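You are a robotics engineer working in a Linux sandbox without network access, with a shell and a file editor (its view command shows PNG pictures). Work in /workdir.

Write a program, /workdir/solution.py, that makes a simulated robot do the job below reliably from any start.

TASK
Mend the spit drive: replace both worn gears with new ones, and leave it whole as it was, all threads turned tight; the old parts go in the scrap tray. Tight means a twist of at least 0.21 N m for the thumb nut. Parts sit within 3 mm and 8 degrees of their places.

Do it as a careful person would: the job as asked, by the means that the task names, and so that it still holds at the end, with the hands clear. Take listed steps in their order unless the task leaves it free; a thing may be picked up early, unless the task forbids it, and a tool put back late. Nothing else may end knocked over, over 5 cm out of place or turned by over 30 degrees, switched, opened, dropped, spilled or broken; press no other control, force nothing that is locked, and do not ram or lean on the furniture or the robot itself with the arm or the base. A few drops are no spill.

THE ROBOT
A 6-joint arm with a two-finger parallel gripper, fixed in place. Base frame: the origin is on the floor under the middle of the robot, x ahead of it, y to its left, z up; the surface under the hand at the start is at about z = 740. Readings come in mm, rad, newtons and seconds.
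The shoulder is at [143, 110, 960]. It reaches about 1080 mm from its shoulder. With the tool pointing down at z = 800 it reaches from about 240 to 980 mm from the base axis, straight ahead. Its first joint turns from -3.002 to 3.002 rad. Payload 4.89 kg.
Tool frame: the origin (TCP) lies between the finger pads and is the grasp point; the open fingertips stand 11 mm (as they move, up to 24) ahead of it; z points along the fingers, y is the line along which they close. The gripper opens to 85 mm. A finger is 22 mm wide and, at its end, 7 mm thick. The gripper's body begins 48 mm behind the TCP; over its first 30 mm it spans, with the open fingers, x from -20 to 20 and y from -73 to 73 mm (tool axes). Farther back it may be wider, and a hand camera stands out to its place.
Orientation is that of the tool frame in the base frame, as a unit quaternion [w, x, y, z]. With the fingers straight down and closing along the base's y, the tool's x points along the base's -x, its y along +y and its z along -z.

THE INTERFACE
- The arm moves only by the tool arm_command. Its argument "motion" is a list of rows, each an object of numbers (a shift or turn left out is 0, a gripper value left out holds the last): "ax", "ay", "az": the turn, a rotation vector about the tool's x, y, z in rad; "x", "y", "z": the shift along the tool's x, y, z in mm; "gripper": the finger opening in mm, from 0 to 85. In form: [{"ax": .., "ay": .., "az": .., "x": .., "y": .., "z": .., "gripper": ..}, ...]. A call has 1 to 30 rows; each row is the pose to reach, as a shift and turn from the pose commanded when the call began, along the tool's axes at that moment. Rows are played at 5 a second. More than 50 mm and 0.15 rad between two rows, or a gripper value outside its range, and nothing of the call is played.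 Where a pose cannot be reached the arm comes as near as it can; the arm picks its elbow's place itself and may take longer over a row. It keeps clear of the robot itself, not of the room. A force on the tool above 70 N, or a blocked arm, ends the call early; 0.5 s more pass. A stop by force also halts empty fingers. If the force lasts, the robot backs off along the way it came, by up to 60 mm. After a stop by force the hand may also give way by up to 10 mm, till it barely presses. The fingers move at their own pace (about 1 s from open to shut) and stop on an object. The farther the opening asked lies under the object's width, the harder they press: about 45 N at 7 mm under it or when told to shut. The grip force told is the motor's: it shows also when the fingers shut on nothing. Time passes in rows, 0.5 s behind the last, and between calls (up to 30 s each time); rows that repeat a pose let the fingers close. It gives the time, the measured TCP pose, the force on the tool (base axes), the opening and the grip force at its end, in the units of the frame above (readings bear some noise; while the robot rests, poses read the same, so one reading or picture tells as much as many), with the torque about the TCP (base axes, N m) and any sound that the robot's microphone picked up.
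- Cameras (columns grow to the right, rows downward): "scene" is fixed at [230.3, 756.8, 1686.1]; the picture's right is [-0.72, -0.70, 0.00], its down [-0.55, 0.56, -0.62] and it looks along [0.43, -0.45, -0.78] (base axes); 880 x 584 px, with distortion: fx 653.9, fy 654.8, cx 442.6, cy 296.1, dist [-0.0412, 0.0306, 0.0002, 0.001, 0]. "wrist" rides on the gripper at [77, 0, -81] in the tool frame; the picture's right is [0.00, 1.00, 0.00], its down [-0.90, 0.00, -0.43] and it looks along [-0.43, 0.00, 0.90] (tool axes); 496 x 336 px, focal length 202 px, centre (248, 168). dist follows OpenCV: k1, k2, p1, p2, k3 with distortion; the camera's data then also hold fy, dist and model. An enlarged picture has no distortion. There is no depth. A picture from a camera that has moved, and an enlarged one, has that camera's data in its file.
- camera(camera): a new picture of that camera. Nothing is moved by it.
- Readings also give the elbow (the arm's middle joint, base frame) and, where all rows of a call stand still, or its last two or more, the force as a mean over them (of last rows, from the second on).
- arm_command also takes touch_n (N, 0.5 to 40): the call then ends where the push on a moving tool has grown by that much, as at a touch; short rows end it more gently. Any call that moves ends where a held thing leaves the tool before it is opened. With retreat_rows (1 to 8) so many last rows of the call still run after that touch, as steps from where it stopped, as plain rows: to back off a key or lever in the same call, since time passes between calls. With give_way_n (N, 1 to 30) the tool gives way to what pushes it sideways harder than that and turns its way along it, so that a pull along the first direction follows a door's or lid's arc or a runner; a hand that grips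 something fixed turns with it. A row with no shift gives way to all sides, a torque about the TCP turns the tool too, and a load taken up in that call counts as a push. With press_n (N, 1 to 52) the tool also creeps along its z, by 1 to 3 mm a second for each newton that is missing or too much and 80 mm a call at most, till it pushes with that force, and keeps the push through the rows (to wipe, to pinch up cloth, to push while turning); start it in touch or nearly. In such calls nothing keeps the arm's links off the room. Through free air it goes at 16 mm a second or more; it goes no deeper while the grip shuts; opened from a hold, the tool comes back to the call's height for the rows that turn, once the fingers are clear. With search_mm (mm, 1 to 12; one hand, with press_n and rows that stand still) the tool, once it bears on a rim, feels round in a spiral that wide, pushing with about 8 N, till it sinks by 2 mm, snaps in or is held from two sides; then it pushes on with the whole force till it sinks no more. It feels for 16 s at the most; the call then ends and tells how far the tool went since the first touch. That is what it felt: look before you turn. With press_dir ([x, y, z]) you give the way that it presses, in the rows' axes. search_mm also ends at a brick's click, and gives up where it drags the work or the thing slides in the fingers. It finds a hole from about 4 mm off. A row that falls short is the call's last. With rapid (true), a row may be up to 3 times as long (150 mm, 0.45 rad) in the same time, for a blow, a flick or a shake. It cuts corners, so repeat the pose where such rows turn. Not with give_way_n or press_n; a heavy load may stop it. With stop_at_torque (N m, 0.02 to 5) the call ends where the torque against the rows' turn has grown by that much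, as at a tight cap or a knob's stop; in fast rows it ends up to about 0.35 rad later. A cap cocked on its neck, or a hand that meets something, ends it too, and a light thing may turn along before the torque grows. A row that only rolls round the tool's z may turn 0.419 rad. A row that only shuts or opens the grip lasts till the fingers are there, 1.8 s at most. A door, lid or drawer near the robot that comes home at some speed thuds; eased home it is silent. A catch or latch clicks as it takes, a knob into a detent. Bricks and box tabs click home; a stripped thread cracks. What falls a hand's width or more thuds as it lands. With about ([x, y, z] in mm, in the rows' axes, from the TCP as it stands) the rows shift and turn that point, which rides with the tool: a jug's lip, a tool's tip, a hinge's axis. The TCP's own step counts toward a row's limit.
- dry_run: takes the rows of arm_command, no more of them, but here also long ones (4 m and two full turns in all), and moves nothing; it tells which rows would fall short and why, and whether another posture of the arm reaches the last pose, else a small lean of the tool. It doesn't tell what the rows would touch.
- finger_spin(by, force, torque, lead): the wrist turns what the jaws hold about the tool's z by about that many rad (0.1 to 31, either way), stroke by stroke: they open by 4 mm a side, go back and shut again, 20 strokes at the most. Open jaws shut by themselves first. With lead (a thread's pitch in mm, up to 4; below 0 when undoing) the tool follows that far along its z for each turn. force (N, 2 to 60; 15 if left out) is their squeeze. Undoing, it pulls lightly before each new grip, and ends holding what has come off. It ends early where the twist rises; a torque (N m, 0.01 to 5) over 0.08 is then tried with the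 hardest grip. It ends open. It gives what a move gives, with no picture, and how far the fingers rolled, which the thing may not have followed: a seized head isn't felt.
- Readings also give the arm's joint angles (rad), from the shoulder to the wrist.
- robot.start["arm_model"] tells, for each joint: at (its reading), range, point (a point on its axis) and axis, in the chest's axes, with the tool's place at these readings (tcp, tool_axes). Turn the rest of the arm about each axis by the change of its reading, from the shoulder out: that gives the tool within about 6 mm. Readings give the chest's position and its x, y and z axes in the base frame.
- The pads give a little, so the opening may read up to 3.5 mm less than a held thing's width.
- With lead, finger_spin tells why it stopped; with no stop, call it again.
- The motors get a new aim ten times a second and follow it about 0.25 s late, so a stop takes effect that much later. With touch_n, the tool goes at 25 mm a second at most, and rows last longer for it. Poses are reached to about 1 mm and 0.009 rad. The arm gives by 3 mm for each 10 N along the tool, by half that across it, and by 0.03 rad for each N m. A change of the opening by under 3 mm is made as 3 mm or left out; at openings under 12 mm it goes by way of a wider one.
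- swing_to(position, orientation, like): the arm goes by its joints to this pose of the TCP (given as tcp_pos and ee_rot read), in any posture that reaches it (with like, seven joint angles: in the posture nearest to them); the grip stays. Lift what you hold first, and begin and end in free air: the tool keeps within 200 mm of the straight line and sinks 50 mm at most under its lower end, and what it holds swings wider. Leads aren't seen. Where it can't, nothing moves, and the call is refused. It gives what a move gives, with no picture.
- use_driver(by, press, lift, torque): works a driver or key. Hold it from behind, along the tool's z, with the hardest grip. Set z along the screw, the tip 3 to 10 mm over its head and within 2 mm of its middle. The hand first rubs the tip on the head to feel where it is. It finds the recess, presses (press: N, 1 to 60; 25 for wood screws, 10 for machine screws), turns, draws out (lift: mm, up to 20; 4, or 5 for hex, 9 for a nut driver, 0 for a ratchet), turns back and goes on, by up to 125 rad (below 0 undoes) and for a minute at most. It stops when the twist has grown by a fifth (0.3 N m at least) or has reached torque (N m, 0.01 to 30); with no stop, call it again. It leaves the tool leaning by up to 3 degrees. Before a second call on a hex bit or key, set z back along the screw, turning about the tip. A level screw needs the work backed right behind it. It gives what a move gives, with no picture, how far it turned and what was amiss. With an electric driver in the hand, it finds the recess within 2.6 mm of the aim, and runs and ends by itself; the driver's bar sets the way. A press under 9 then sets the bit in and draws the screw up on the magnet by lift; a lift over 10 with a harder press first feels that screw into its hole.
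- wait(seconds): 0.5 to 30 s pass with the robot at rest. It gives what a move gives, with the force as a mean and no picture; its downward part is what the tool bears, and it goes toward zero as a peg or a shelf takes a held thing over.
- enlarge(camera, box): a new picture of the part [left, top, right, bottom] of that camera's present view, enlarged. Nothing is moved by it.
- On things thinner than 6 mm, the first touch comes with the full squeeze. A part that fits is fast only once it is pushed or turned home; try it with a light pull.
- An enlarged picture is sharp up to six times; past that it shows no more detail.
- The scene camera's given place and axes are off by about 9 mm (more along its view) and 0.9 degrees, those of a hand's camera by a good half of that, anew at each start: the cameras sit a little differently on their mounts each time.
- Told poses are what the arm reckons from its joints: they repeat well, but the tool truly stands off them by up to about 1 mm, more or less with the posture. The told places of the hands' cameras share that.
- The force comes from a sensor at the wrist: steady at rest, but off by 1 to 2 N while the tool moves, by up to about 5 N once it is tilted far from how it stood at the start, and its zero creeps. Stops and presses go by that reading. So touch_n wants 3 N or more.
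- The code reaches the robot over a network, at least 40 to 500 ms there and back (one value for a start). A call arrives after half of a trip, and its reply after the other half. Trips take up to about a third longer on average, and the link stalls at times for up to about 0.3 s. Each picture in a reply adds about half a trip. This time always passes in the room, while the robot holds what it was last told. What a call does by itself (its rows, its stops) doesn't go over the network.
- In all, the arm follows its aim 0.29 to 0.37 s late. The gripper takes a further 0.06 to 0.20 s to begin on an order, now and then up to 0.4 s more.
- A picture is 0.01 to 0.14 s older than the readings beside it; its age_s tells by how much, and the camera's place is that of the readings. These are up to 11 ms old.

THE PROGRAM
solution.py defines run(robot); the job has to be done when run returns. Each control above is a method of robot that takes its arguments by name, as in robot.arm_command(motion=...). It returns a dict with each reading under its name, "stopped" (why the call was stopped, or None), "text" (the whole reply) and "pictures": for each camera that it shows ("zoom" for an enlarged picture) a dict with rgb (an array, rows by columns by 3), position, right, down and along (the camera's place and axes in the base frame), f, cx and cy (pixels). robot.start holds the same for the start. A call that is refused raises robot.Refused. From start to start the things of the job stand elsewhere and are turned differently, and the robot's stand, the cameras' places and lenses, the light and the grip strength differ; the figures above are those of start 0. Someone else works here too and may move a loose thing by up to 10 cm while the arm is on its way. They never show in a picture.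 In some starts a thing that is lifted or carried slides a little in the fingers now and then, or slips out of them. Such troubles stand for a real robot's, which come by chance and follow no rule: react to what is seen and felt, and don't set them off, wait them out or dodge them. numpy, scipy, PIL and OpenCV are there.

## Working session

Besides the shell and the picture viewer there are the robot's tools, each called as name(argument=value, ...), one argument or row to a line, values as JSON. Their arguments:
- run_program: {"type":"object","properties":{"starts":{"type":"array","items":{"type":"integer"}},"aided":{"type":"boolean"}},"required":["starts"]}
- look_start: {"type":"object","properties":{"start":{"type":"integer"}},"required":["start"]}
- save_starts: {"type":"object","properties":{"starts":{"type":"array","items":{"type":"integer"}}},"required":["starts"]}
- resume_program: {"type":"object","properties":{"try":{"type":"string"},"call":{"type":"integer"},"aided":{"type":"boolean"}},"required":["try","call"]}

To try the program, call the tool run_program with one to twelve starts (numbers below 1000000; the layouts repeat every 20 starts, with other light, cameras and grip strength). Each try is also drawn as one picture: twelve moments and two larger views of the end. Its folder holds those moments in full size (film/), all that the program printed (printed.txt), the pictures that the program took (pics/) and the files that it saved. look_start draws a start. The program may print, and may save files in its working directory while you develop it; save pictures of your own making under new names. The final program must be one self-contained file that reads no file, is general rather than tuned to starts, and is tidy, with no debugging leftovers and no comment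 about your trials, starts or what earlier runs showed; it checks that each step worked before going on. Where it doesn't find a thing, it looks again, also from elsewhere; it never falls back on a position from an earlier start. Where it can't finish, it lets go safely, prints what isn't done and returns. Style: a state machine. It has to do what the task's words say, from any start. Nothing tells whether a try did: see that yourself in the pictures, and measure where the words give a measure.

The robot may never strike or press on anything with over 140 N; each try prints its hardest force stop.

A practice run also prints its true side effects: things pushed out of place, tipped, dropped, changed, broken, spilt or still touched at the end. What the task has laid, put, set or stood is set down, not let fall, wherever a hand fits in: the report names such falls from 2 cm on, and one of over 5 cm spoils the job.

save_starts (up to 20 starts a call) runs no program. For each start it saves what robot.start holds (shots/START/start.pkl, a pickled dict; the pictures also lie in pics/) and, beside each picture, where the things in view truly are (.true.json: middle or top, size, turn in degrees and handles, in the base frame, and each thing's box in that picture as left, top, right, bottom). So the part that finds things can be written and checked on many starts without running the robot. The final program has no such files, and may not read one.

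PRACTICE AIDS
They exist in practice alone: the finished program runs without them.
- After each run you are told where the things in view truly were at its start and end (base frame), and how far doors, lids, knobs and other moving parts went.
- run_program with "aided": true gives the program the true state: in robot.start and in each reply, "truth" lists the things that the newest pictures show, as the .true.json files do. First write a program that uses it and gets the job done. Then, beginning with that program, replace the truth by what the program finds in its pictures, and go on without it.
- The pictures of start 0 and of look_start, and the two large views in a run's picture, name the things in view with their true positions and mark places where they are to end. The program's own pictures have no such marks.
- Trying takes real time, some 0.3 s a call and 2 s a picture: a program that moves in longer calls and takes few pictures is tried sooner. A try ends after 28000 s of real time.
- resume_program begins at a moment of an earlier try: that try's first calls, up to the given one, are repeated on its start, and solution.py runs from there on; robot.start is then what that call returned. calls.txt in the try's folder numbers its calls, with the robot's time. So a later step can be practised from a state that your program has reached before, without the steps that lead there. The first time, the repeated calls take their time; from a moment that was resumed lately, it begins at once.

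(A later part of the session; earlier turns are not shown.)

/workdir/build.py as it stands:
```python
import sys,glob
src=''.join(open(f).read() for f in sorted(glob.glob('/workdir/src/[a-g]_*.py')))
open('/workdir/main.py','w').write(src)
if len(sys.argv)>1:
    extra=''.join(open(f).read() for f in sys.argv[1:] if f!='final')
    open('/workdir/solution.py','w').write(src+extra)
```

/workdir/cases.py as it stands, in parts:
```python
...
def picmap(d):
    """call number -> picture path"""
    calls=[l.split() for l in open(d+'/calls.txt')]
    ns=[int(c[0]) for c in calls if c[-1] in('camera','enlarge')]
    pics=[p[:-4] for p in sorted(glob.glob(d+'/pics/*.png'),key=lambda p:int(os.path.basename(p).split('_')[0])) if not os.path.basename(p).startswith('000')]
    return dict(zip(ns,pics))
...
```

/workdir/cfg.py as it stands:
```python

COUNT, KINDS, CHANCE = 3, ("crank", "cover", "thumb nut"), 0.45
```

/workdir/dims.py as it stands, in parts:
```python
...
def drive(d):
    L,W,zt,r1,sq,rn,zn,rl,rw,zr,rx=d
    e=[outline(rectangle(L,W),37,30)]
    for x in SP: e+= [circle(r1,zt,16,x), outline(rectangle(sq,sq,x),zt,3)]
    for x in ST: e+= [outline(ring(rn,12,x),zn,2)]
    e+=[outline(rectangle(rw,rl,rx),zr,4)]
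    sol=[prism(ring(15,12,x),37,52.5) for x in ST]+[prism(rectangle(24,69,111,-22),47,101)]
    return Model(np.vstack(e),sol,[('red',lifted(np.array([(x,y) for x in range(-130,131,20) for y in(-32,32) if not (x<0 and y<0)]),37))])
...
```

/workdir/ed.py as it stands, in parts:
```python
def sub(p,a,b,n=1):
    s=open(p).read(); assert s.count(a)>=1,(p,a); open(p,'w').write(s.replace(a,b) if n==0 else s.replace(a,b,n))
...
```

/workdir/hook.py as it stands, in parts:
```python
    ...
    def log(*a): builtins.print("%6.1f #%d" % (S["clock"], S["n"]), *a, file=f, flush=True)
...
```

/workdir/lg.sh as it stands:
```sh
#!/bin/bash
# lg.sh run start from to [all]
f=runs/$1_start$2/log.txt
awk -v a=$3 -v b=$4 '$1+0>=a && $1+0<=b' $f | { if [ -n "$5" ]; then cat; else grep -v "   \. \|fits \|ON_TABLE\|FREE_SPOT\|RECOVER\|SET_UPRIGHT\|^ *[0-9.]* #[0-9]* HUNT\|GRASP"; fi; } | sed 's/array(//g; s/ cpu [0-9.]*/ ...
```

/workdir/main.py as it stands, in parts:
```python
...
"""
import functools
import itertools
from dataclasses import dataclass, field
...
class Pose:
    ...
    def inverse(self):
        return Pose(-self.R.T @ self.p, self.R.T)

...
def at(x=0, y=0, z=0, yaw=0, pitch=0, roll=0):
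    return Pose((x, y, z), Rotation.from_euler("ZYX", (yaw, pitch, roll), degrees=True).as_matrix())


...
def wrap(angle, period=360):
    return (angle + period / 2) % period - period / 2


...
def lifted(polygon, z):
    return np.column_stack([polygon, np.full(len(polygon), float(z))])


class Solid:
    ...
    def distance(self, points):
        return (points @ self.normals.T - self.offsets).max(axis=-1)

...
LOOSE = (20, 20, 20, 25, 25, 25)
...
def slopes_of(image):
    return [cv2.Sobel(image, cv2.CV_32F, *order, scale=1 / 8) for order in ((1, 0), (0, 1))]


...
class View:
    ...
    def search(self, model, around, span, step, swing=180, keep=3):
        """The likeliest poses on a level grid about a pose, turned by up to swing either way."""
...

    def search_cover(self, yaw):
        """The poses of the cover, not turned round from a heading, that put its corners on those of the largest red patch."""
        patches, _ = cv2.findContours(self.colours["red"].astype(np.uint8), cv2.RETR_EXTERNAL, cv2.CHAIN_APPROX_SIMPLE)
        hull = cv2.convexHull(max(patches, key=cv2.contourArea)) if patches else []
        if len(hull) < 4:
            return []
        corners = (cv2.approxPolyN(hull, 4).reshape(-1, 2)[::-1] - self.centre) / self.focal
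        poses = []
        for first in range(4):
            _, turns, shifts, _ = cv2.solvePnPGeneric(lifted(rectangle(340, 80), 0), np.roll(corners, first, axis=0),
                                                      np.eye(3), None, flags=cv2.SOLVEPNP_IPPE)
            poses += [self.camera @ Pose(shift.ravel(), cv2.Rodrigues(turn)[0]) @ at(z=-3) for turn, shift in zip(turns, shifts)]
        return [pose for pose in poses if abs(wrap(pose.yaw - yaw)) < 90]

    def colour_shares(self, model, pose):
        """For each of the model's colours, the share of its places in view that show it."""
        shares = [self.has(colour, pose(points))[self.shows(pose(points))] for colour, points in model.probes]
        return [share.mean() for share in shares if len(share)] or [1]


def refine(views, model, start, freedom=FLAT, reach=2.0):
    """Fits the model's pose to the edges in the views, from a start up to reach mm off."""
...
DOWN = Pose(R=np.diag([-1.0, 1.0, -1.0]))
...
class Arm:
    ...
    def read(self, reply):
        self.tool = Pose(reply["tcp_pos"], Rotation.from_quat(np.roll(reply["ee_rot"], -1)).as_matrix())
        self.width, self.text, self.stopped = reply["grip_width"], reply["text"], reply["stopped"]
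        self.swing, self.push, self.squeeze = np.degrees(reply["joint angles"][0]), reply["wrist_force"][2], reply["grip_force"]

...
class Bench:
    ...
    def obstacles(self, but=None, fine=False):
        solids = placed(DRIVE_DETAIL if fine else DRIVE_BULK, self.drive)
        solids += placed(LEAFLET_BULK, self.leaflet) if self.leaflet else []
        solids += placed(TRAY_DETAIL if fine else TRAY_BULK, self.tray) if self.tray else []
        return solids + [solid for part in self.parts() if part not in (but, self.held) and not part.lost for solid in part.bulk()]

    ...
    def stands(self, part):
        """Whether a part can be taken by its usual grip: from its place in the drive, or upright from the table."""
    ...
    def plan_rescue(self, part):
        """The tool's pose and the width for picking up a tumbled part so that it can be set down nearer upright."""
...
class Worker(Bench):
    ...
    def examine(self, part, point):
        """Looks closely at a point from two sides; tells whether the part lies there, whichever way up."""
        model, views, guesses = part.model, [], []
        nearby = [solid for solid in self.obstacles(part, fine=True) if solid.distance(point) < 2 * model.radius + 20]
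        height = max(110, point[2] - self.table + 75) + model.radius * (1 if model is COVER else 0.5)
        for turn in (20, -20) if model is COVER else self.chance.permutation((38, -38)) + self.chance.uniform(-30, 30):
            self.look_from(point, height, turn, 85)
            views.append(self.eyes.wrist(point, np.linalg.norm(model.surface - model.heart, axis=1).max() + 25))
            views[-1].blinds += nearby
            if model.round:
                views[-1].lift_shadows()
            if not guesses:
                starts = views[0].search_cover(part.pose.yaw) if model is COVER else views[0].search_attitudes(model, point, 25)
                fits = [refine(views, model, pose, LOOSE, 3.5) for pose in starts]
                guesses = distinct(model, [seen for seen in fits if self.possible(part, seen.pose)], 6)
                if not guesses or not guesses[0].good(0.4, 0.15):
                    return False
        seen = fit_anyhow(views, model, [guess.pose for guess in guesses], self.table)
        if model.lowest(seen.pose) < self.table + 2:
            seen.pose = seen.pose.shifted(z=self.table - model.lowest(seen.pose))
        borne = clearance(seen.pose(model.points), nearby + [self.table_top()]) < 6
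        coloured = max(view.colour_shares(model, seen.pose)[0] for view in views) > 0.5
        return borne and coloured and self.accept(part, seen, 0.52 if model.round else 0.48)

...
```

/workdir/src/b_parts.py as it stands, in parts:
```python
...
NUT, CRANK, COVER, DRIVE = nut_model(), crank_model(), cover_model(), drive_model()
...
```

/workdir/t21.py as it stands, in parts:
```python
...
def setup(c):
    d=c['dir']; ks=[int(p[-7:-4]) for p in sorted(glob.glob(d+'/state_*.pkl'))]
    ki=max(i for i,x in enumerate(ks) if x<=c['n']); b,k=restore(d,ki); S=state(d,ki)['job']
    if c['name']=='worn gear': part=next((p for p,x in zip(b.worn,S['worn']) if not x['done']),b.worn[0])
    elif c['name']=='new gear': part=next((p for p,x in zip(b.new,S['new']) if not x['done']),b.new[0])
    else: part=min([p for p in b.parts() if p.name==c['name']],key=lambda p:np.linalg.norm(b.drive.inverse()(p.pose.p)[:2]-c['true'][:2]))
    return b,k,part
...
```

View /workdir/m.png

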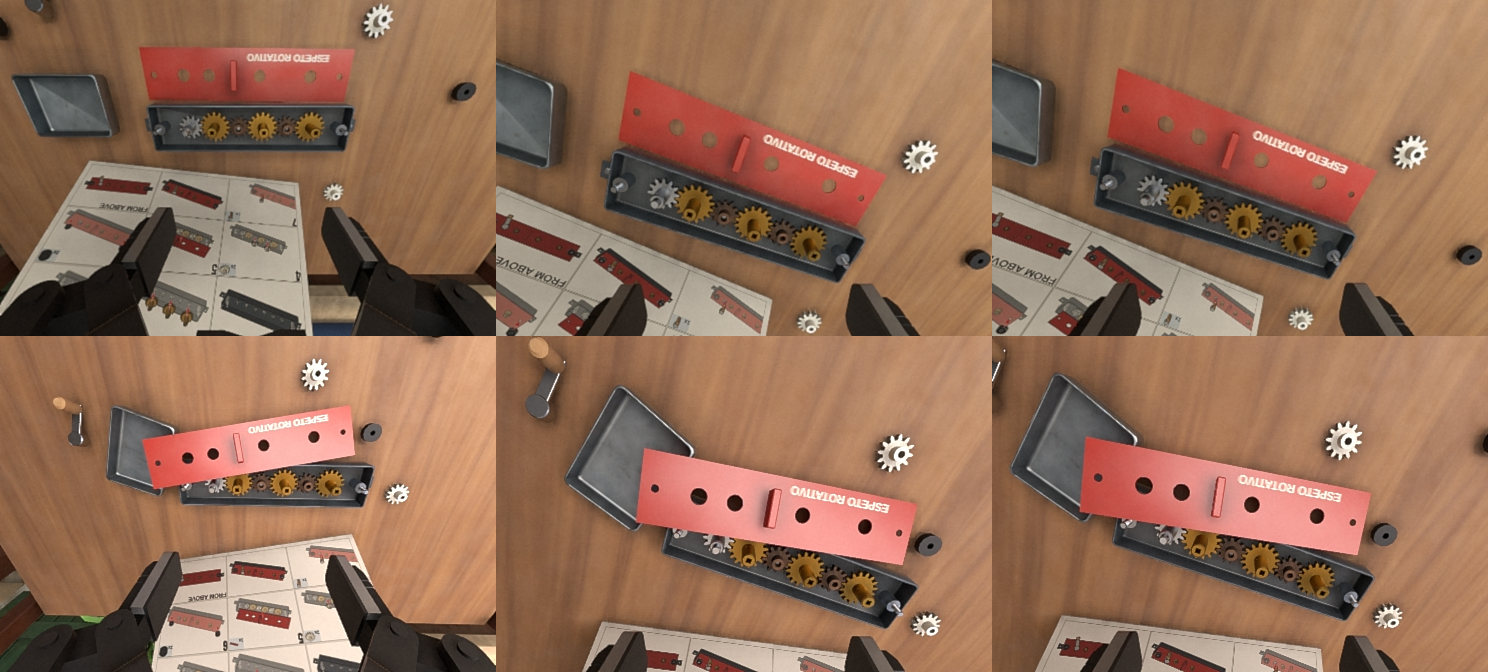

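```bash
cd /workdir; python3 build.py; cat > t25.py <<'E'
from t21 import *
from PIL import Image, ImageDraw
cs=[]
for d in sorted(glob.glob('runs/025_start*')):
    pm=picmap(d); L=open(d+'/log.txt').read().split('\n'); seen=0
    for l in L:
        m=re.search(r'#(\d+) EXAMINE cover -> at \[(.*?)\] (\w+) \[(.*?)\] y(\S+) t(\S+) \| true \[(.*?)\] y(\S+) t\S+ tilt (\d+)',l)
        if m and seen<4:
            seen+=1; n=int(m[1]); ks=sorted(k for k in pm if k<=n)[-2:]
            cs.append(dict(dir=d,n=n,name='cover',pics=[pm[k] for k in (ks if m[3]=='True' else ks[1:])],pt=vec(m[2]),true=vec(m[7]),yaw=float(m[8]),tilt=int(m[9]),got=m[3]))
if __name__=='__main__':
  for c in cs:
    b,k,part=setup(c); v=W(c['pics'][0],85,*k); part.lost=True
    print(c['dir'][-2:],c['n'],c['got'],c['true'],c['yaw'],c['tilt'])
    v.blinds+=[s for s in b.obstacles(part,True) if s.distance(b.drive(c['pt']))<2*COVER.radius+20]
    for p in v.search_cover(part.pose.yaw):
        s=refine([v],COVER,p,LOOSE,3.5); A=b.drive.inverse()@p; B=b.drive.inverse()@s.pose
        if A.tilt<60: print('    ',A.p.round(),round(A.yaw),round(A.tilt),'->',B.p.round(),round(B.yaw),round(B.tilt),round(s.fit,2),round(s.shown,2))
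E
OMP_NUM_THREADS=1 python3 t25.py 2>&1 | cut -c1-170
```

```text
5_start81 level drive [735.  250.5 738.3] -89.92 mount [-1.4 -1.1  1.6] [-0.4  0.4 -0. ] [0.97, 0.88, 0.92, 0.71, 0.78]
81 170 False [  6.6 -82.9   1.7] -0.1 0
     [-15. -84.  33.] -4 20 -> [-16. -85.  35.] -4 20 0.2 0.94
     [ 51. -86.  37.] 6 35 -> [ 50. -85.  36.] 6 32 0.23 0.96
81 172 False [  6.6 -82.9   1.7] -0.1 0
     [-14. -84.  31.] -4 20 -> [-14. -84.  30.] -3 18 0.25 0.97
     [ 50. -85.  34.] 6 34 -> [ 49. -84.  33.] 5 32 0.2 0.96
81 176 False [  6.6 -82.9   1.7] -0.1 0
     [-18. -85.  35.] -4 21 -> [-17. -85.  34.] -3 20 0.23 0.97
     [ 49. -86.  38.] 6 34 -> [ 48. -85.  36.] 6 32 0.2 0.96
81 184 False [  6.6 -82.9   1.7] -0.1 0
     [-23. -84.  32.] -4 25 -> [-22. -85.  31.] -4 24 0.18 0.95
     [ 41. -85.  34.] 5 28 -> [ 39. -84.  31.] 4 25 0.19 0.97
5_start82 level drive [685.2 300.3 740.4] -90.05 mount [-2.  -5.8 -0.5] [ 0.1  0.2 -0.8] [0.99, 0.96, 0.94, 0.75, 0.77]
82 193 True [  60.7 -290.1   -0.4] 0.1 0
     [  58. -290.    2.] 0 5 -> [  60. -289.   -0.] 0 0 0.95 0.97
     [  81. -291.    3.] 3 24 -> [  82. -290.    3.] 3 17 0.2 0.97
5_start83 level drive [635.  500.  739.5] -90.04 mount [-2.1 -7.  -0.5] [-0.3 -0.8 -0.9] [0.99, 0.88, 0.86, 0.73, 0.75]
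83 217 False [ 40.3 -69.9   0.5] 9.0 18
     [ 33. -70.  49.] 7 23 -> [ 34. -68.  42.] 8 21 0.38 0.97
     [106. -60.  64.] 21 39 -> [104. -60.  62.] 22 41 0.15 0.71
83 219 False [ 40.3 -69.9   0.5] 9.0 18
     [ 32. -71.  51.] 7 24 -> [ 34. -68.  44.] 8 21 0.39 0.98
     [108. -60.  67.] 22 40 -> [112. -60.  73.] 22 40 0.16 0.73
83 223 False [ 40.3 -69.9   0.5] 9.0 18
     [ 22. -72.  49.] 6 25 -> [ 22. -72.  48.] 6 26 0.26 0.97
     [ 83. -63.  61.] 16 26 -> [ 84. -64.  62.] 15 24 0.15 0.9
83 225 False [ 40.3 -69.9   0.5] 9.0 18
     [ 23. -72.  48.] 6 25 -> [ 23. -72.  48.] 6 26 0.27 0.97
     [ 84. -63.  61.] 16 26 -> [ 83. -63.  60.] 15 22 0.16 0.89
5_start84 level drive [634.3 499.6 738.4] -90.04 mount [-3.2 -1.5  1. ] [-0.1 -0.3  0.1] [0.95, 0.87, 0.89, 0.73, 0.78]
84 122 True [ 44.6 -74.3   1.6] 0.0 28
     [ 40. -71.  34.] -1 26 -> [ 42. -69.  25.] 0 28 0.55 0.97
     [ 97. -71.  36.] 9 36 -> [ 95. -71.  33.] 9 34 0.12 0.96
84 139 True [ 158.7 -169.2    1.6] 0.0 0
     [ 153. -171.    6.] -1 6 -> [ 159. -170.    0.] 0 0 0.98 0.97
     [ 186. -171.    8.] 4 28 -> [ 185. -171.    7.] 4 20 0.21 0.97
5_start85 level drive [685.3 250.  739.3] -89.96 mount [-1.   2.2 -8.8] [ 0.1  0.1 -0.3] [0.94, 0.93, 0.9, 0.71, 0.74]
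85 239 True [ 0.1 -0.2 34.7] -0.0 0
     [-1. -2. 41.] -1 6 -> [-0.  0. 34.] 0 0 0.92 0.85
     [41. -2. 43.] 7 35 -> [42. -3. 47.] 7 39 0.21 0.64
5_start86 level drive [ 803.3 -236.4  739.8] -134.93 mount [ 3.1 -2.9 -9.5] [ 0.1 -0.3 -1.1] [0.94, 0.85, 0.89, 0.66, 0.7]
86 187 True [ 11.8 -93.4   0.2] -2.1 0
     [  7. -92.   4.] -3 6 -> [ 11. -91.  -0.] -2 1 0.95 0.95
     [ 31. -93.   5.] 1 22 -> [ 30. -93.   4.] 1 16 0.23 0.97
86 294 True [-0.1 -0.7 34.2] -0.1 0
     [-5. -2. 46.] -1 9 -> [-4. -1. 41.] -1 4 0.58 0.77
     [41. -3. 47.] 8 36 -> [41. -2. 47.] 8 37 0.18 0.65
5_start93 level drive [634.9 400.4 739.2] -89.93 mount [ 0.2 -3.1 -8.6] [-0.4  0.1  0.2] [0.95, 0.86, 0.86, 0.7, 0.75]
93 207 True [ 0.5  0.1 34.8] -0.1 0
     [-2. -2. 42.] -1 6 -> [-0.  0. 35.] 0 0 0.94 0.85
     [39. -2. 43.] 7 36 -> [38. -1. 42.] 8 41 0.17 0.61
```

```bash
cd /workdir; cp -r src src_bak025; cat ed.py; python3 - <<'E'
from ed import *
s=open(V).read()
a=s.index("    def search_cover(self, yaw):"); b=s.index("    def colour_shares")
s=s[:a]+'''    def search_cover(self, last, table):
        """The poses of the cover, not turned round from its last one, that fit the outline of the largest red patch."""
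        patches, _ = cv2.findContours(self.colours["red"].astype(np.uint8), cv2.RETR_EXTERNAL, cv2.CHAIN_APPROX_SIMPLE)
        if not patches:
            return []
        rays = lifted((max(patches, key=cv2.contourArea).reshape(-1, 2) - self.centre) / self.focal, 1) @ self.camera.R.T
        silhouette, poses = copy.copy(self), []
        silhouette.slope_x, silhouette.slope_y = slopes_of(cv2.GaussianBlur(np.dstack([100 * self.colours["red"]] * 3), (0, 0), 1))
        for z, roll in itertools.product(table + np.array([0, 20, 40]), (-25, 0, 25)):
            patch = self.camera.p + rays * (z - self.camera.p[2]) / rays[:, 2:]
            middle, (length, width), turn = cv2.minAreaRect(patch[:, :2].astype(np.float32))
            start = at(*middle, z, last.yaw + wrap(turn + 90 * (length < width) - last.yaw, 180), roll=roll)
            poses.append(refine([silhouette], COVER, start, LOOSE, 14).pose)
        return poses

'''+s[b:]
open(V,'w').write(s)
sub(K,"views[0].search_cover(part.pose.yaw)","views[0].search_cover(part.pose, self.table)")
sub(G,"import functools\n","import copy\nimport functools\n")
E
python3 build.py; sed -i 's/search_cover(part.pose.yaw)/search_cover(part.pose,b.table)/' t25.py; python3 - <<'E'
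s=open('/workdir/t25.py').read()
s=s[:s.index("    for p in v.search_cover")]+'''    r=[]
    for p in v.search_cover(part.pose,b.table):
        s=refine([v],COVER,p,LOOSE,3.5); B=b.drive.inverse()@s.pose; r.append((s.fit,B,s.shown))
    f,B,sh=max(r,key=lambda x:x[0]); print('    ',B.p.round(1),round(B.yaw,1),round(B.tilt,1),round(sh,2),[round(float(x[0]),2) for x in r])
'''
open('/workdir/t25.py','w').write(s)
E
OMP_NUM_THREADS=1 python3 t25.py 2>&1 | cut -c1-170
```

```text
def sub(p,a,b,n=1):
    s=open(p).read(); assert s.count(a)>=1,(p,a); open(p,'w').write(s.replace(a,b) if n==0 else s.replace(a,b,n))
def between(p,a,b,new):
    s=open(p).read(); i=s.index(a); j=s.index(b,i); open(p,'w').write(s[:i]+new+s[j:])
G,P,V,A,J=['/workdir/src/%s.py'%n for n in 'a_geo b_parts c_view d_arm e_job'.split()]
B,K,J=['/workdir/src/%s.py'%n for n in 'e_bench f_worker g_job'.split()]
81 170 False [  6.6 -82.9   1.7] -0.1 0
     [  6.2 -82.2  -0.2] -0.4 0.5 0.97 [0.51, 0.94, 0.94, 0.48, 0.53, 0.54, 0.11, 0.38, 0.4]
81 172 False [  6.6 -82.9   1.7] -0.1 0
     [  6.2 -82.1   0.3] -0.4 0.8 0.97 [0.46, 0.91, 0.91, 0.47, 0.92, 0.92, 0.14, 0.38, 0.4]
81 176 False [  6.6 -82.9   1.7] -0.1 0
     [  5.8 -81.7   0. ] -0.5 0.3 0.97 [0.93, 0.93, 0.93, 0.46, 0.92, 0.92, 0.15, 0.38, 0.43]
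81 184 False [  6.6 -82.9   1.7] -0.1 0
     [  6.2 -82.1  -0.2] -0.3 0.5 0.97 [0.63, 0.94, 0.94, 0.47, 0.92, 0.93, 0.17, 0.39, 0.41]
82 193 True [  60.7 -290.1   -0.4] 0.1 0
     [  60.  -289.3   -0.4] -0.0 0.3 0.97 [0.95, 0.95, 0.95, 0.95, 0.95, 0.65, 0.38, 0.38, 0.38]
83 217 False [ 40.3 -69.9   0.5] 9.0 18
     [ 41.3 -64.9  28.7] 9.1 17.6 0.97 [0.17, 0.25, 0.31, 0.2, 0.79, 0.79, 0.26, 0.79, 0.79]
83 219 False [ 40.3 -69.9   0.5] 9.0 18
     [ 41.3 -64.9  28.8] 9.1 17.6 0.97 [0.17, 0.26, 0.31, 0.23, 0.8, 0.78, 0.29, 0.79, 0.79]
83 223 False [ 40.3 -69.9   0.5] 9.0 18
     [ 41.2 -65.1  29.6] 9.1 18.3 0.97 [0.16, 0.14, 0.3, 0.21, 0.79, 0.52, 0.26, 0.74, 0.79]
83 225 False [ 40.3 -69.9   0.5] 9.0 18
     [ 41.5 -65.2  29.4] 9.1 17.4 0.97 [0.1, 0.19, 0.29, 0.2, 0.77, 0.29, 0.23, 0.49, 0.54]
84 122 True [ 44.6 -74.3   1.6] 0.0 28
     [ 44.7 -68.5  18.9] 0.0 27.7 0.97 [0.12, 0.99, 0.99, 0.31, 0.59, 0.99, 0.4, 0.46, 0.72]
84 139 True [ 158.7 -169.2    1.6] 0.0 0
     [ 159.2 -169.5    0.1] 0.2 0.3 0.97 [0.98, 0.98, 0.98, 0.98, 0.98, 0.64, 0.37, 0.37, 0.4]
85 239 True [ 0.1 -0.2 34.7] -0.0 0
     [-0.   0.2 34.5] 0.1 0.3 0.85 [0.55, 0.87, 0.92, 0.43, 0.92, 0.92, 0.43, 0.92, 0.57]
86 187 True [ 11.8 -93.4   0.2] -2.1 0
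     [ 10.7 -91.3  -0.4] -2.1 0.6 0.95 [0.95, 0.95, 0.95, 0.95, 0.95, 0.95, 0.37, 0.46, 0.39]
86 294 True [-0.1 -0.7 34.2] -0.1 0
     [-0.5  1.5 34.5] -0.0 0.8 0.8 [0.59, 0.57, 0.6, 0.48, 0.9, 0.9, 0.47, 0.9, 0.9]
93 207 True [ 0.5  0.1 34.8] -0.1 0
     [-0.2  0.5 34.5] -0.1 0.2 0.85 [0.62, 0.87, 0.85, 0.45, 0.93, 0.94, 0.4, 0.94, 0.5]
```

```bash
cd /workdir; for s in 80 82 84 85 86 87 93 96; do echo "== $s"; grep -E "finger|INSPECT thumb nut|DROP thumb" runs/025_start$s/log.txt | awk '/finger/{f=1; print; next} /DROP/{print;next} f&&/INSPECT/{print; f=0}' | sed "s/{'by.*25}//; s/  */ /g" | cut -c1-210; done
```

```text
== 80
 636.9 #259 . finger 0 {'by': 1.2, 'force': 25, 'torque': 0.45, 'lead': 1.15} [154.2 0.6 65.1] y106.3 t0.6 F [0.9, 0.8, -0.1] Mz 0.02 w 41.6 ['fingers rolled: 0.0', 'strokes: 2', 'stopped: the twist at the wris
 639.5 #262 INSPECT thumb nut 6 -> True [154.1 0.1 36.6] y-22.1 t0.3 | true [154.1 0.2 37.4] y-52.0 t0.0 tilt 0 cpu 0.5
 655.8 #269 DROP thumb nut [-163.5 -27.3 72.1] y-118.9 t0.0
 829.4 #336 . finger 0 {'by': 1.2, 'force': 25, 'torque': 0.45, 'lead': 1.15} [-153.8 0.4 64.8] y75.6 t0.2 F [1.2, 0.1, -0.5] Mz 0.04 w 43.5 ['fingers rolled: 0.942', 'strokes: 2', 'stopped: the twist at the wr
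 831.9 #339 INSPECT thumb nut 6 -> True [-154.2 0.1 36.5] y7.4 t0.3 | true [-153.9 0.2 37.4] y-83.0 t0.0 tilt 0 cpu 0.5
== 82
 660.2 #277 DROP thumb nut [ 193.4 -163.3 32.9] y-114.4 t0.0
 804.2 #324 . finger 0 {'by': 1.2, 'force': 25, 'torque': 0.45, 'lead': 1.15} [154.2 0.6 65.1] y96.8 t0.5 F [0.5, -0.9, -0.4] Mz -0.01 w 41.9 ['fingers rolled: 0.122', 'strokes: 2', 'stopped: the twist at the w
 807.0 #327 INSPECT thumb nut 6 -> True [154.5 0.2 36.7] y-16.4 t0.2 | true [154.4 -0. 36.6] y-15.9 t0.0 tilt 0 cpu 0.5
 924.6 #362 . finger 0 {'by': 1.2, 'force': 25, 'torque': 0.45, 'lead': 1.15} [-154. -0. 65.3] y92.7 t0.5 F [0.8, 0.0, -0.9] Mz -0.02 w 42.9 ['fingers rolled: 0.122', 'strokes: 2', 'stopped: the twist at the wr
 927.6 #365 INSPECT thumb nut 6 -> True [-153.9 -0. 36.9] y-5.6 t0.2 | true [-153.6 -0.3 36.6] y-65.9 t0.0 tilt 0 cpu 0.5
== 84
 287.3 #92 DROP thumb nut [-155.2 -18. 77. ] y-22.6 t0.0
 685.2 #270 . finger 0 {'by': 1.2, 'force': 25, 'torque': 0.45, 'lead': 1.15} [153.8 -0.5 65. ] y80.2 t0.2 F [0.5, 0.8, -0.4] Mz 0.03 w 43.9 ['fingers rolled: 0.314', 'strokes: 2', 'stopped: the twist at the wr
 688.1 #273 INSPECT thumb nut 6 -> True [153.8 0.1 37.1] y11.8 t0.1 | true [153.6 0.8 38.6] y-78.0 t0.0 tilt 0 cpu 0.5
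 723.6 #291 DROP thumb nut [-171.2 -22.1 80. ] y-87.8 t0.0
 910.9 #359 . finger 0 {'by': 1.2, 'force': 25, 'torque': 0.45, 'lead': 1.15} [-154.2 -0.2 65. ] y75.1 t0.3 F [0.4, -0.1, -0.5] Mz 0.02 w 44.6 ['fingers rolled: 0.96', 'strokes: 2', 'stopped: the twist at the w
 914.5 #362 INSPECT thumb nut 6 -> True [-154. 0.2 37. ] y6.6 t0.1 | true [-154.4 0.6 38.6] y97.0 t0.0 tilt 0 cpu 0.5
== 85
 158.7 #55 DROP thumb nut [154. -0.2 68.1] y-0.0 t0.0
 308.3 #118 DROP thumb nut [-158.5 -4.7 77. ] y-7.6 t0.0
 644.9 #278 . finger 0 {'by': 1.2, 'force': 25, 'torque': 0.45, 'lead': 1.15} [153.9 0.1 65.1] y99.9 t0.3 F [0.3, 0.3, -0.3] Mz 0.01 w 42.9 ['fingers rolled: 0.0', 'strokes: 2', 'stopped: the twist at the wrist
 647.4 #281 INSPECT thumb nut 6 -> True [154.1 -0.1 37.2] y0.8 t0.1 | true [154.1 -0.3 37.7] y31.0 t0.0 tilt 0 cpu 0.6
 760.6 #316 . finger 0 {'by': 1.2, 'force': 25, 'torque': 0.45, 'lead': 1.15} [-154. -0. 65.3] y99.1 t0.7 F [0.1, 0.2, 0.1] Mz 0.0 w 42.2 ['fingers rolled: 0.017', 'strokes: 2', 'stopped: the twist at the wrist
 763.1 #319 INSPECT thumb nut 6 -> True [-154. -0.1 36.9] y0.7 t0.1 | true [-153.9 -0.1 37.7] y-149.0 t0.0 tilt 0 cpu 0.3
== 86
 895.1 #333 . finger 0 {'by': 1.2, 'force': 25, 'torque': 0.45, 'lead': 1.15} [154.1 0.3 64.5] y102.7 t0.3 F [0.7, -0.6, 0.1] Mz -0.01 w 42.0 ['fingers rolled: 0.0', 'strokes: 2', 'stopped: the twist at the wri
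 897.9 #336 INSPECT thumb nut 6 -> True [154. 0.1 36.6] y-25.6 t0.5 | true [154.1 -0.9 37.2] y-56.1 t0.0 tilt 0 cpu 0.5
1014.0 #371 . finger 0 {'by': 1.2, 'force': 25, 'torque': 0.45, 'lead': 1.15} [-154.2 0.6 64.6] y107.0 t0.3 F [0.6, -0.8, 0.2] Mz -0.02 w 42.0 ['fingers rolled: 0.0', 'strokes: 2', 'stopped: the twist at the wr
1016.7 #374 INSPECT thumb nut 6 -> True [-154.1 0. 36.7] y9.1 t0.4 | true [-153.5 0.2 37.2] y-51.1 t0.0 tilt 0 cpu 0.5
== 87
 437.4 #197 DROP thumb nut [164.8 -8.6 76.8] y-119.5 t0.0
 646.4 #286 . finger 0 {'by': 1.2, 'force': 25, 'torque': 0.45, 'lead': 1.15} [153.9 0.4 65.5] y81.5 t0.1 F [-0.5, 1.2, -0.4] Mz 0.0 w 41.6 ['fingers rolled: 0.332', 'strokes: 2', 'stopped: the twist at the wri
 648.7 #289 INSPECT thumb nut 6 -> True [154. 0.3 37. ] y-17.1 t0.0 | true [154.1 0.3 37.7] y103.0 t0.0 tilt 0 cpu 0.5
 758.1 #324 . finger 0 {'by': 1.2, 'force': 25, 'torque': 0.45, 'lead': 1.15} [-154.3 0. 64.5] y103.9 t0.3 F [-0.5, 1.2, 0.7] Mz -0.02 w 41.6 ['fingers rolled: 0.0', 'strokes: 2', 'stopped: the twist at the wri
 760.5 #327 INSPECT thumb nut 6 -> True [-154.1 0.2 37.2] y5.4 t0.0 | true [-153.9 0.2 37.7] y-55.0 t0.0 tilt 0 cpu 0.5
== 93
 169.5 #58 DROP thumb nut [183.4 -29.9 69.6] y-22.4 t0.0
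 493.7 #219 DROP thumb nut [192.5 -66. 30. ] y-88.0 t0.0
 629.9 #266 . finger 0 {'by': 1.2, 'force': 25, 'torque': 0.45, 'lead': 1.15} [154. 0.2 65. ] y108.0 t0.5 F [0.3, 0.1, 0.2] Mz 0.0 w 42.0 ['fingers rolled: 0.0', 'strokes: 2', 'stopped: the twist at the wrist r
 632.4 #269 INSPECT thumb nut 6 -> True [154.1 -0. 36.9] y9.0 t0.1 | true [154.5 -0. 37.8] y38.9 t0.0 tilt 0 cpu 0.5
 742.3 #304 . finger 0 {'by': 1.2, 'force': 25, 'torque': 0.45, 'lead': 1.15} [-153.8 -0. 64.8] y101.1 t0.9 F [0.3, -0.3, 0.6] Mz -0.01 w 42.0 ['fingers rolled: 0.0', 'strokes: 2', 'stopped: the twist at the wr
 744.8 #307 INSPECT thumb nut 6 -> True [-154. 0.1 36.7] y2.2 t0.1 | true [-153.5 0.3 37.8] y-58.1 t0.0 tilt 0 cpu 0.5
== 96
 174.4 #58 DROP thumb nut [165.9 -7.7 75.1] y-6.0 t0.0
 291.0 #100 DROP thumb nut [-153.9 -0.1 75.2] y-0.0 t0.0
 590.9 #233 . finger 0 {'by': 1.2, 'force': 25, 'torque': 0.45, 'lead': 1.15} [154.3 -0.1 64.9] y100.7 t0.2 F [1.5, 0.6, 1.3] Mz 0.0 w 42.0 ['fingers rolled: 0.122', 'strokes: 2', 'stopped: the twist at the wri
 593.6 #236 INSPECT thumb nut 6 -> True [154. 0.1 36.9] y1.3 t0.2 | true [154.2 0.3 37.7] y31.0 t0.0 tilt 0 cpu 0.5
 609.7 #243 DROP thumb nut [-166.7 -6. 76.8] y-90.0 t0.0
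 821.6 #327 . finger 0 {'by': 1.2, 'force': 25, 'torque': 0.45, 'lead': 1.15} [-153.9 0.3 65.2] y106.5 t0.6 F [1.2, 1.1, 0.8] Mz 0.0 w 42.0 ['fingers rolled: 0.0', 'strokes: 2', 'stopped: the twist at the wrist
 824.3 #330 INSPECT thumb nut 6 -> True [-154.1 0.1 36.9] y8.3 t0.3 | true [-153.8 0.3 37.7] y-52.0 t0.0 tilt 0 cpu 0.4
```

```bash
cd /workdir; cat > t26.py <<'E'
from t25 import *
done=set()
for c in cs:
    if c['dir'] in done or c['got']=='True': continue
    done.add(c['dir'])
    b,k,part=setup(c); part.lost=True
    pm=picmap(c['dir']); 
    vs=iter([W(pm[n],85,*k) for n in (c['n'],c['n']+6)])
    b.look_from=lambda *a,**kw:None; b.eyes.wrist=lambda *a:next(vs)
    t=time.time(); ok=b.examine(part,b.drive(c['pt'])); L=b.drive.inverse()@part.pose
    print(c['dir'],ok,L.p,L.yaw,L.tilt,'stands',b.stands(part),time.time()-t)
    if not b.stands(part):
        tool,w=b.plan_rescue(part); T=b.drive.inverse()@tool@DOWN; print(T.p,T.yaw,T.tilt,w)
E
OMP_NUM_THREADS=1 python3 t26.py; grep -l crack runs/*/log.txt | head; ./lg.sh 025 81 0 380 | cut -c1-170 | head -70
```

```text
runs/025_start81 True [  6.  -82.1   0.5] -0.35239853955542216 0.2501498183764582 stands True 5.049438238143921
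runs/025_start83 True [ 41.  -65.2  29.5] 9.081265200588927 19.114804971247096 stands False 6.439466953277588
[ 59.4 -66.6  61.3] 98.91025923956512 5.948800639056237 10
 0.0 #0 FIND_DRIVE
 0.0 #1 MEASURE_DRIVE
 32.4 #15 ALIGN_SCENE -> drive [734.9 250.7 738.3] -89.92 table 738.30 mount [-1.3 -1.1 1.4] slack [ 0.2 -0.1 -0. ]
 32.4 #15 TAKE_STOCK
 32.4 #15 SIGHT_LEAFLET -> [115.6 166.4 0. ] y-6.4 t0.0
 32.4 #15 PULL_CRANK
 64.5 #17 INSPECT crank -> True [105.3 -1.4 48.9] y15.9 t2.4 | true [111.7 -24. 48.7] y14.9 t0.0 tilt 2
 72.4 #21 PARK crank
 73.9 #24 DROP crank [125.9 -18.9 87.9] y15.9 t3.9
 76.5 #26 PRINT pull the crank: injected slip of the crank
 81.9 #30 SPOTS crank -> [[ 134.9, -148.5, 10. ]), [108.4, -9.1, 67.8]), [175.5, -13.7, 45.9])]
 84.1 #32 guesses [(0.71, 82), (0.6, 82), (0.56, 83), (0.55, 82), (0.49, 83), (0.43, 83)]
 92.0 #34 anyhow fit 0.62 shown 0.70 [ 129.3 -156.5 11.7] y129.8 t90.0
 92.0 #34 EXAMINE crank -> at [ 134.9 -148.5 10. ] True [ 129.3 -156.5 12.2] y129.8 t90.0 | true [ 135.5 -123.1 -2.3] y129.9 t0.0 tilt 90
 92.0 #38 PLAN_RESCUE crank -> [124.8 -95.7 28.4] y40.4 t3.9 w 17.6 euler [-49.6 -0. -3.9] room 3.0
 104.2 #42 PRINT pull the crank: the crank is not in the fingers
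 110.5 #46 SPOTS crank -> [[ 79. , -153.9, 10. ]), [138.5, -50.4, 31.5]), [ 87.9, -50. , 35.8])]
 112.7 #48 guesses [(0.64, 82), (0.6, 82), (0.58, 85), (0.54, 82), (0.48, 87), (0.47, 82)]
 124.7 #50 anyhow fit 0.64 shown 0.69 [ 74.7 -163.9 11.8] y133.0 t90.0
 124.7 #50 EXAMINE crank -> at [ 79. -153.9 10. ] True [ 74.7 -163.9 12.2] y133.0 t90.0 | true [ 79.5 -130. -2.3] y132.9 t0.0 tilt 90
 124.7 #53 PLAN_RESCUE crank -> [ 73.2 -98. 30.5] y39.5 t40.1 w 17.6 euler [-50.5 -39.9 -5.1] room 1.2
 142.4 #58 PARK crank
 161.2 #67 SPOTS crank -> [[ 301.2, -171.6, 10. ]), [ 621.3, -148. , 10. ]), [625.5, 44. , 10. ])]
 163.1 #69 guesses [(0.84, 15), (0.76, 23), (0.57, 156), (0.56, 31), (0.53, 131), (0.5, 152)]
 176.3 #71 anyhow fit 0.77 shown 0.67 [ 301.4 -169.9 2.9] y-11.9 t15.8
 176.3 #71 EXAMINE crank -> at [ 301.2 -171.6 10. ] True [ 301.4 -169.9 3.2] y-11.9 t15.8 | true [ 295.4 -198.3 -10.3] y-12.1 t0.0 tilt 16
 184.2 #73 INSPECT crank -> True [ 301.6 -170.6 3.4] y-12.9 t15.7 | true [ 295.4 -198.3 -10.3] y-12.1 t0.0 tilt 16
 184.2 #73 PULL_CRANK
 186.1 #75 INSPECT crank -> True [ 301.6 -170.5 3.4] y-12.7 t15.6 | true [ 295.4 -198.3 -10.3] y-12.1 t0.0 tilt 16
 186.1 #75 UNDO_NUT
 189.0 #77 INSPECT thumb nut -> True [154.3 -0.2 37. ] y0.1 t0.0 | true [154.7 -0.1 38.7] y-0.1 t0.0 tilt 0
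 189.0 #77 UNSCREW thumb nut
 270.7 #103 PARK thumb nut
 281.3 #109 UNDO_NUT
 285.2 #111 INSPECT thumb nut -> True [-153.9 0. 37. ] y0.0 t0.0 | true [-153.3 0.3 38.7] y-0.1 t0.0 tilt 0
 285.2 #111 UNSCREW thumb nut
 367.5 #137 PARK thumb nut
 369.0 #140 DROP thumb nut [-158.3 -4.6 77. ] y-7.5 t0.0
 371.8 #142 PRINT undo the thumb nuts: injected slip of the thumb nut
 378.6 #146 SPOTS thumb nut -> [[-361.2, -57.4, 10. ]), [-177.6, -20.4, 47.3]), [-95.9, -44.3, 46.9])]
```

```bash
cd /workdir; echo 'COUNT, KINDS, CHANCE = 3, ("cover",), 0.8' > cfg.py; python3 build.py hook.py cfg.py exp5.py
```

```text
(no output)
```

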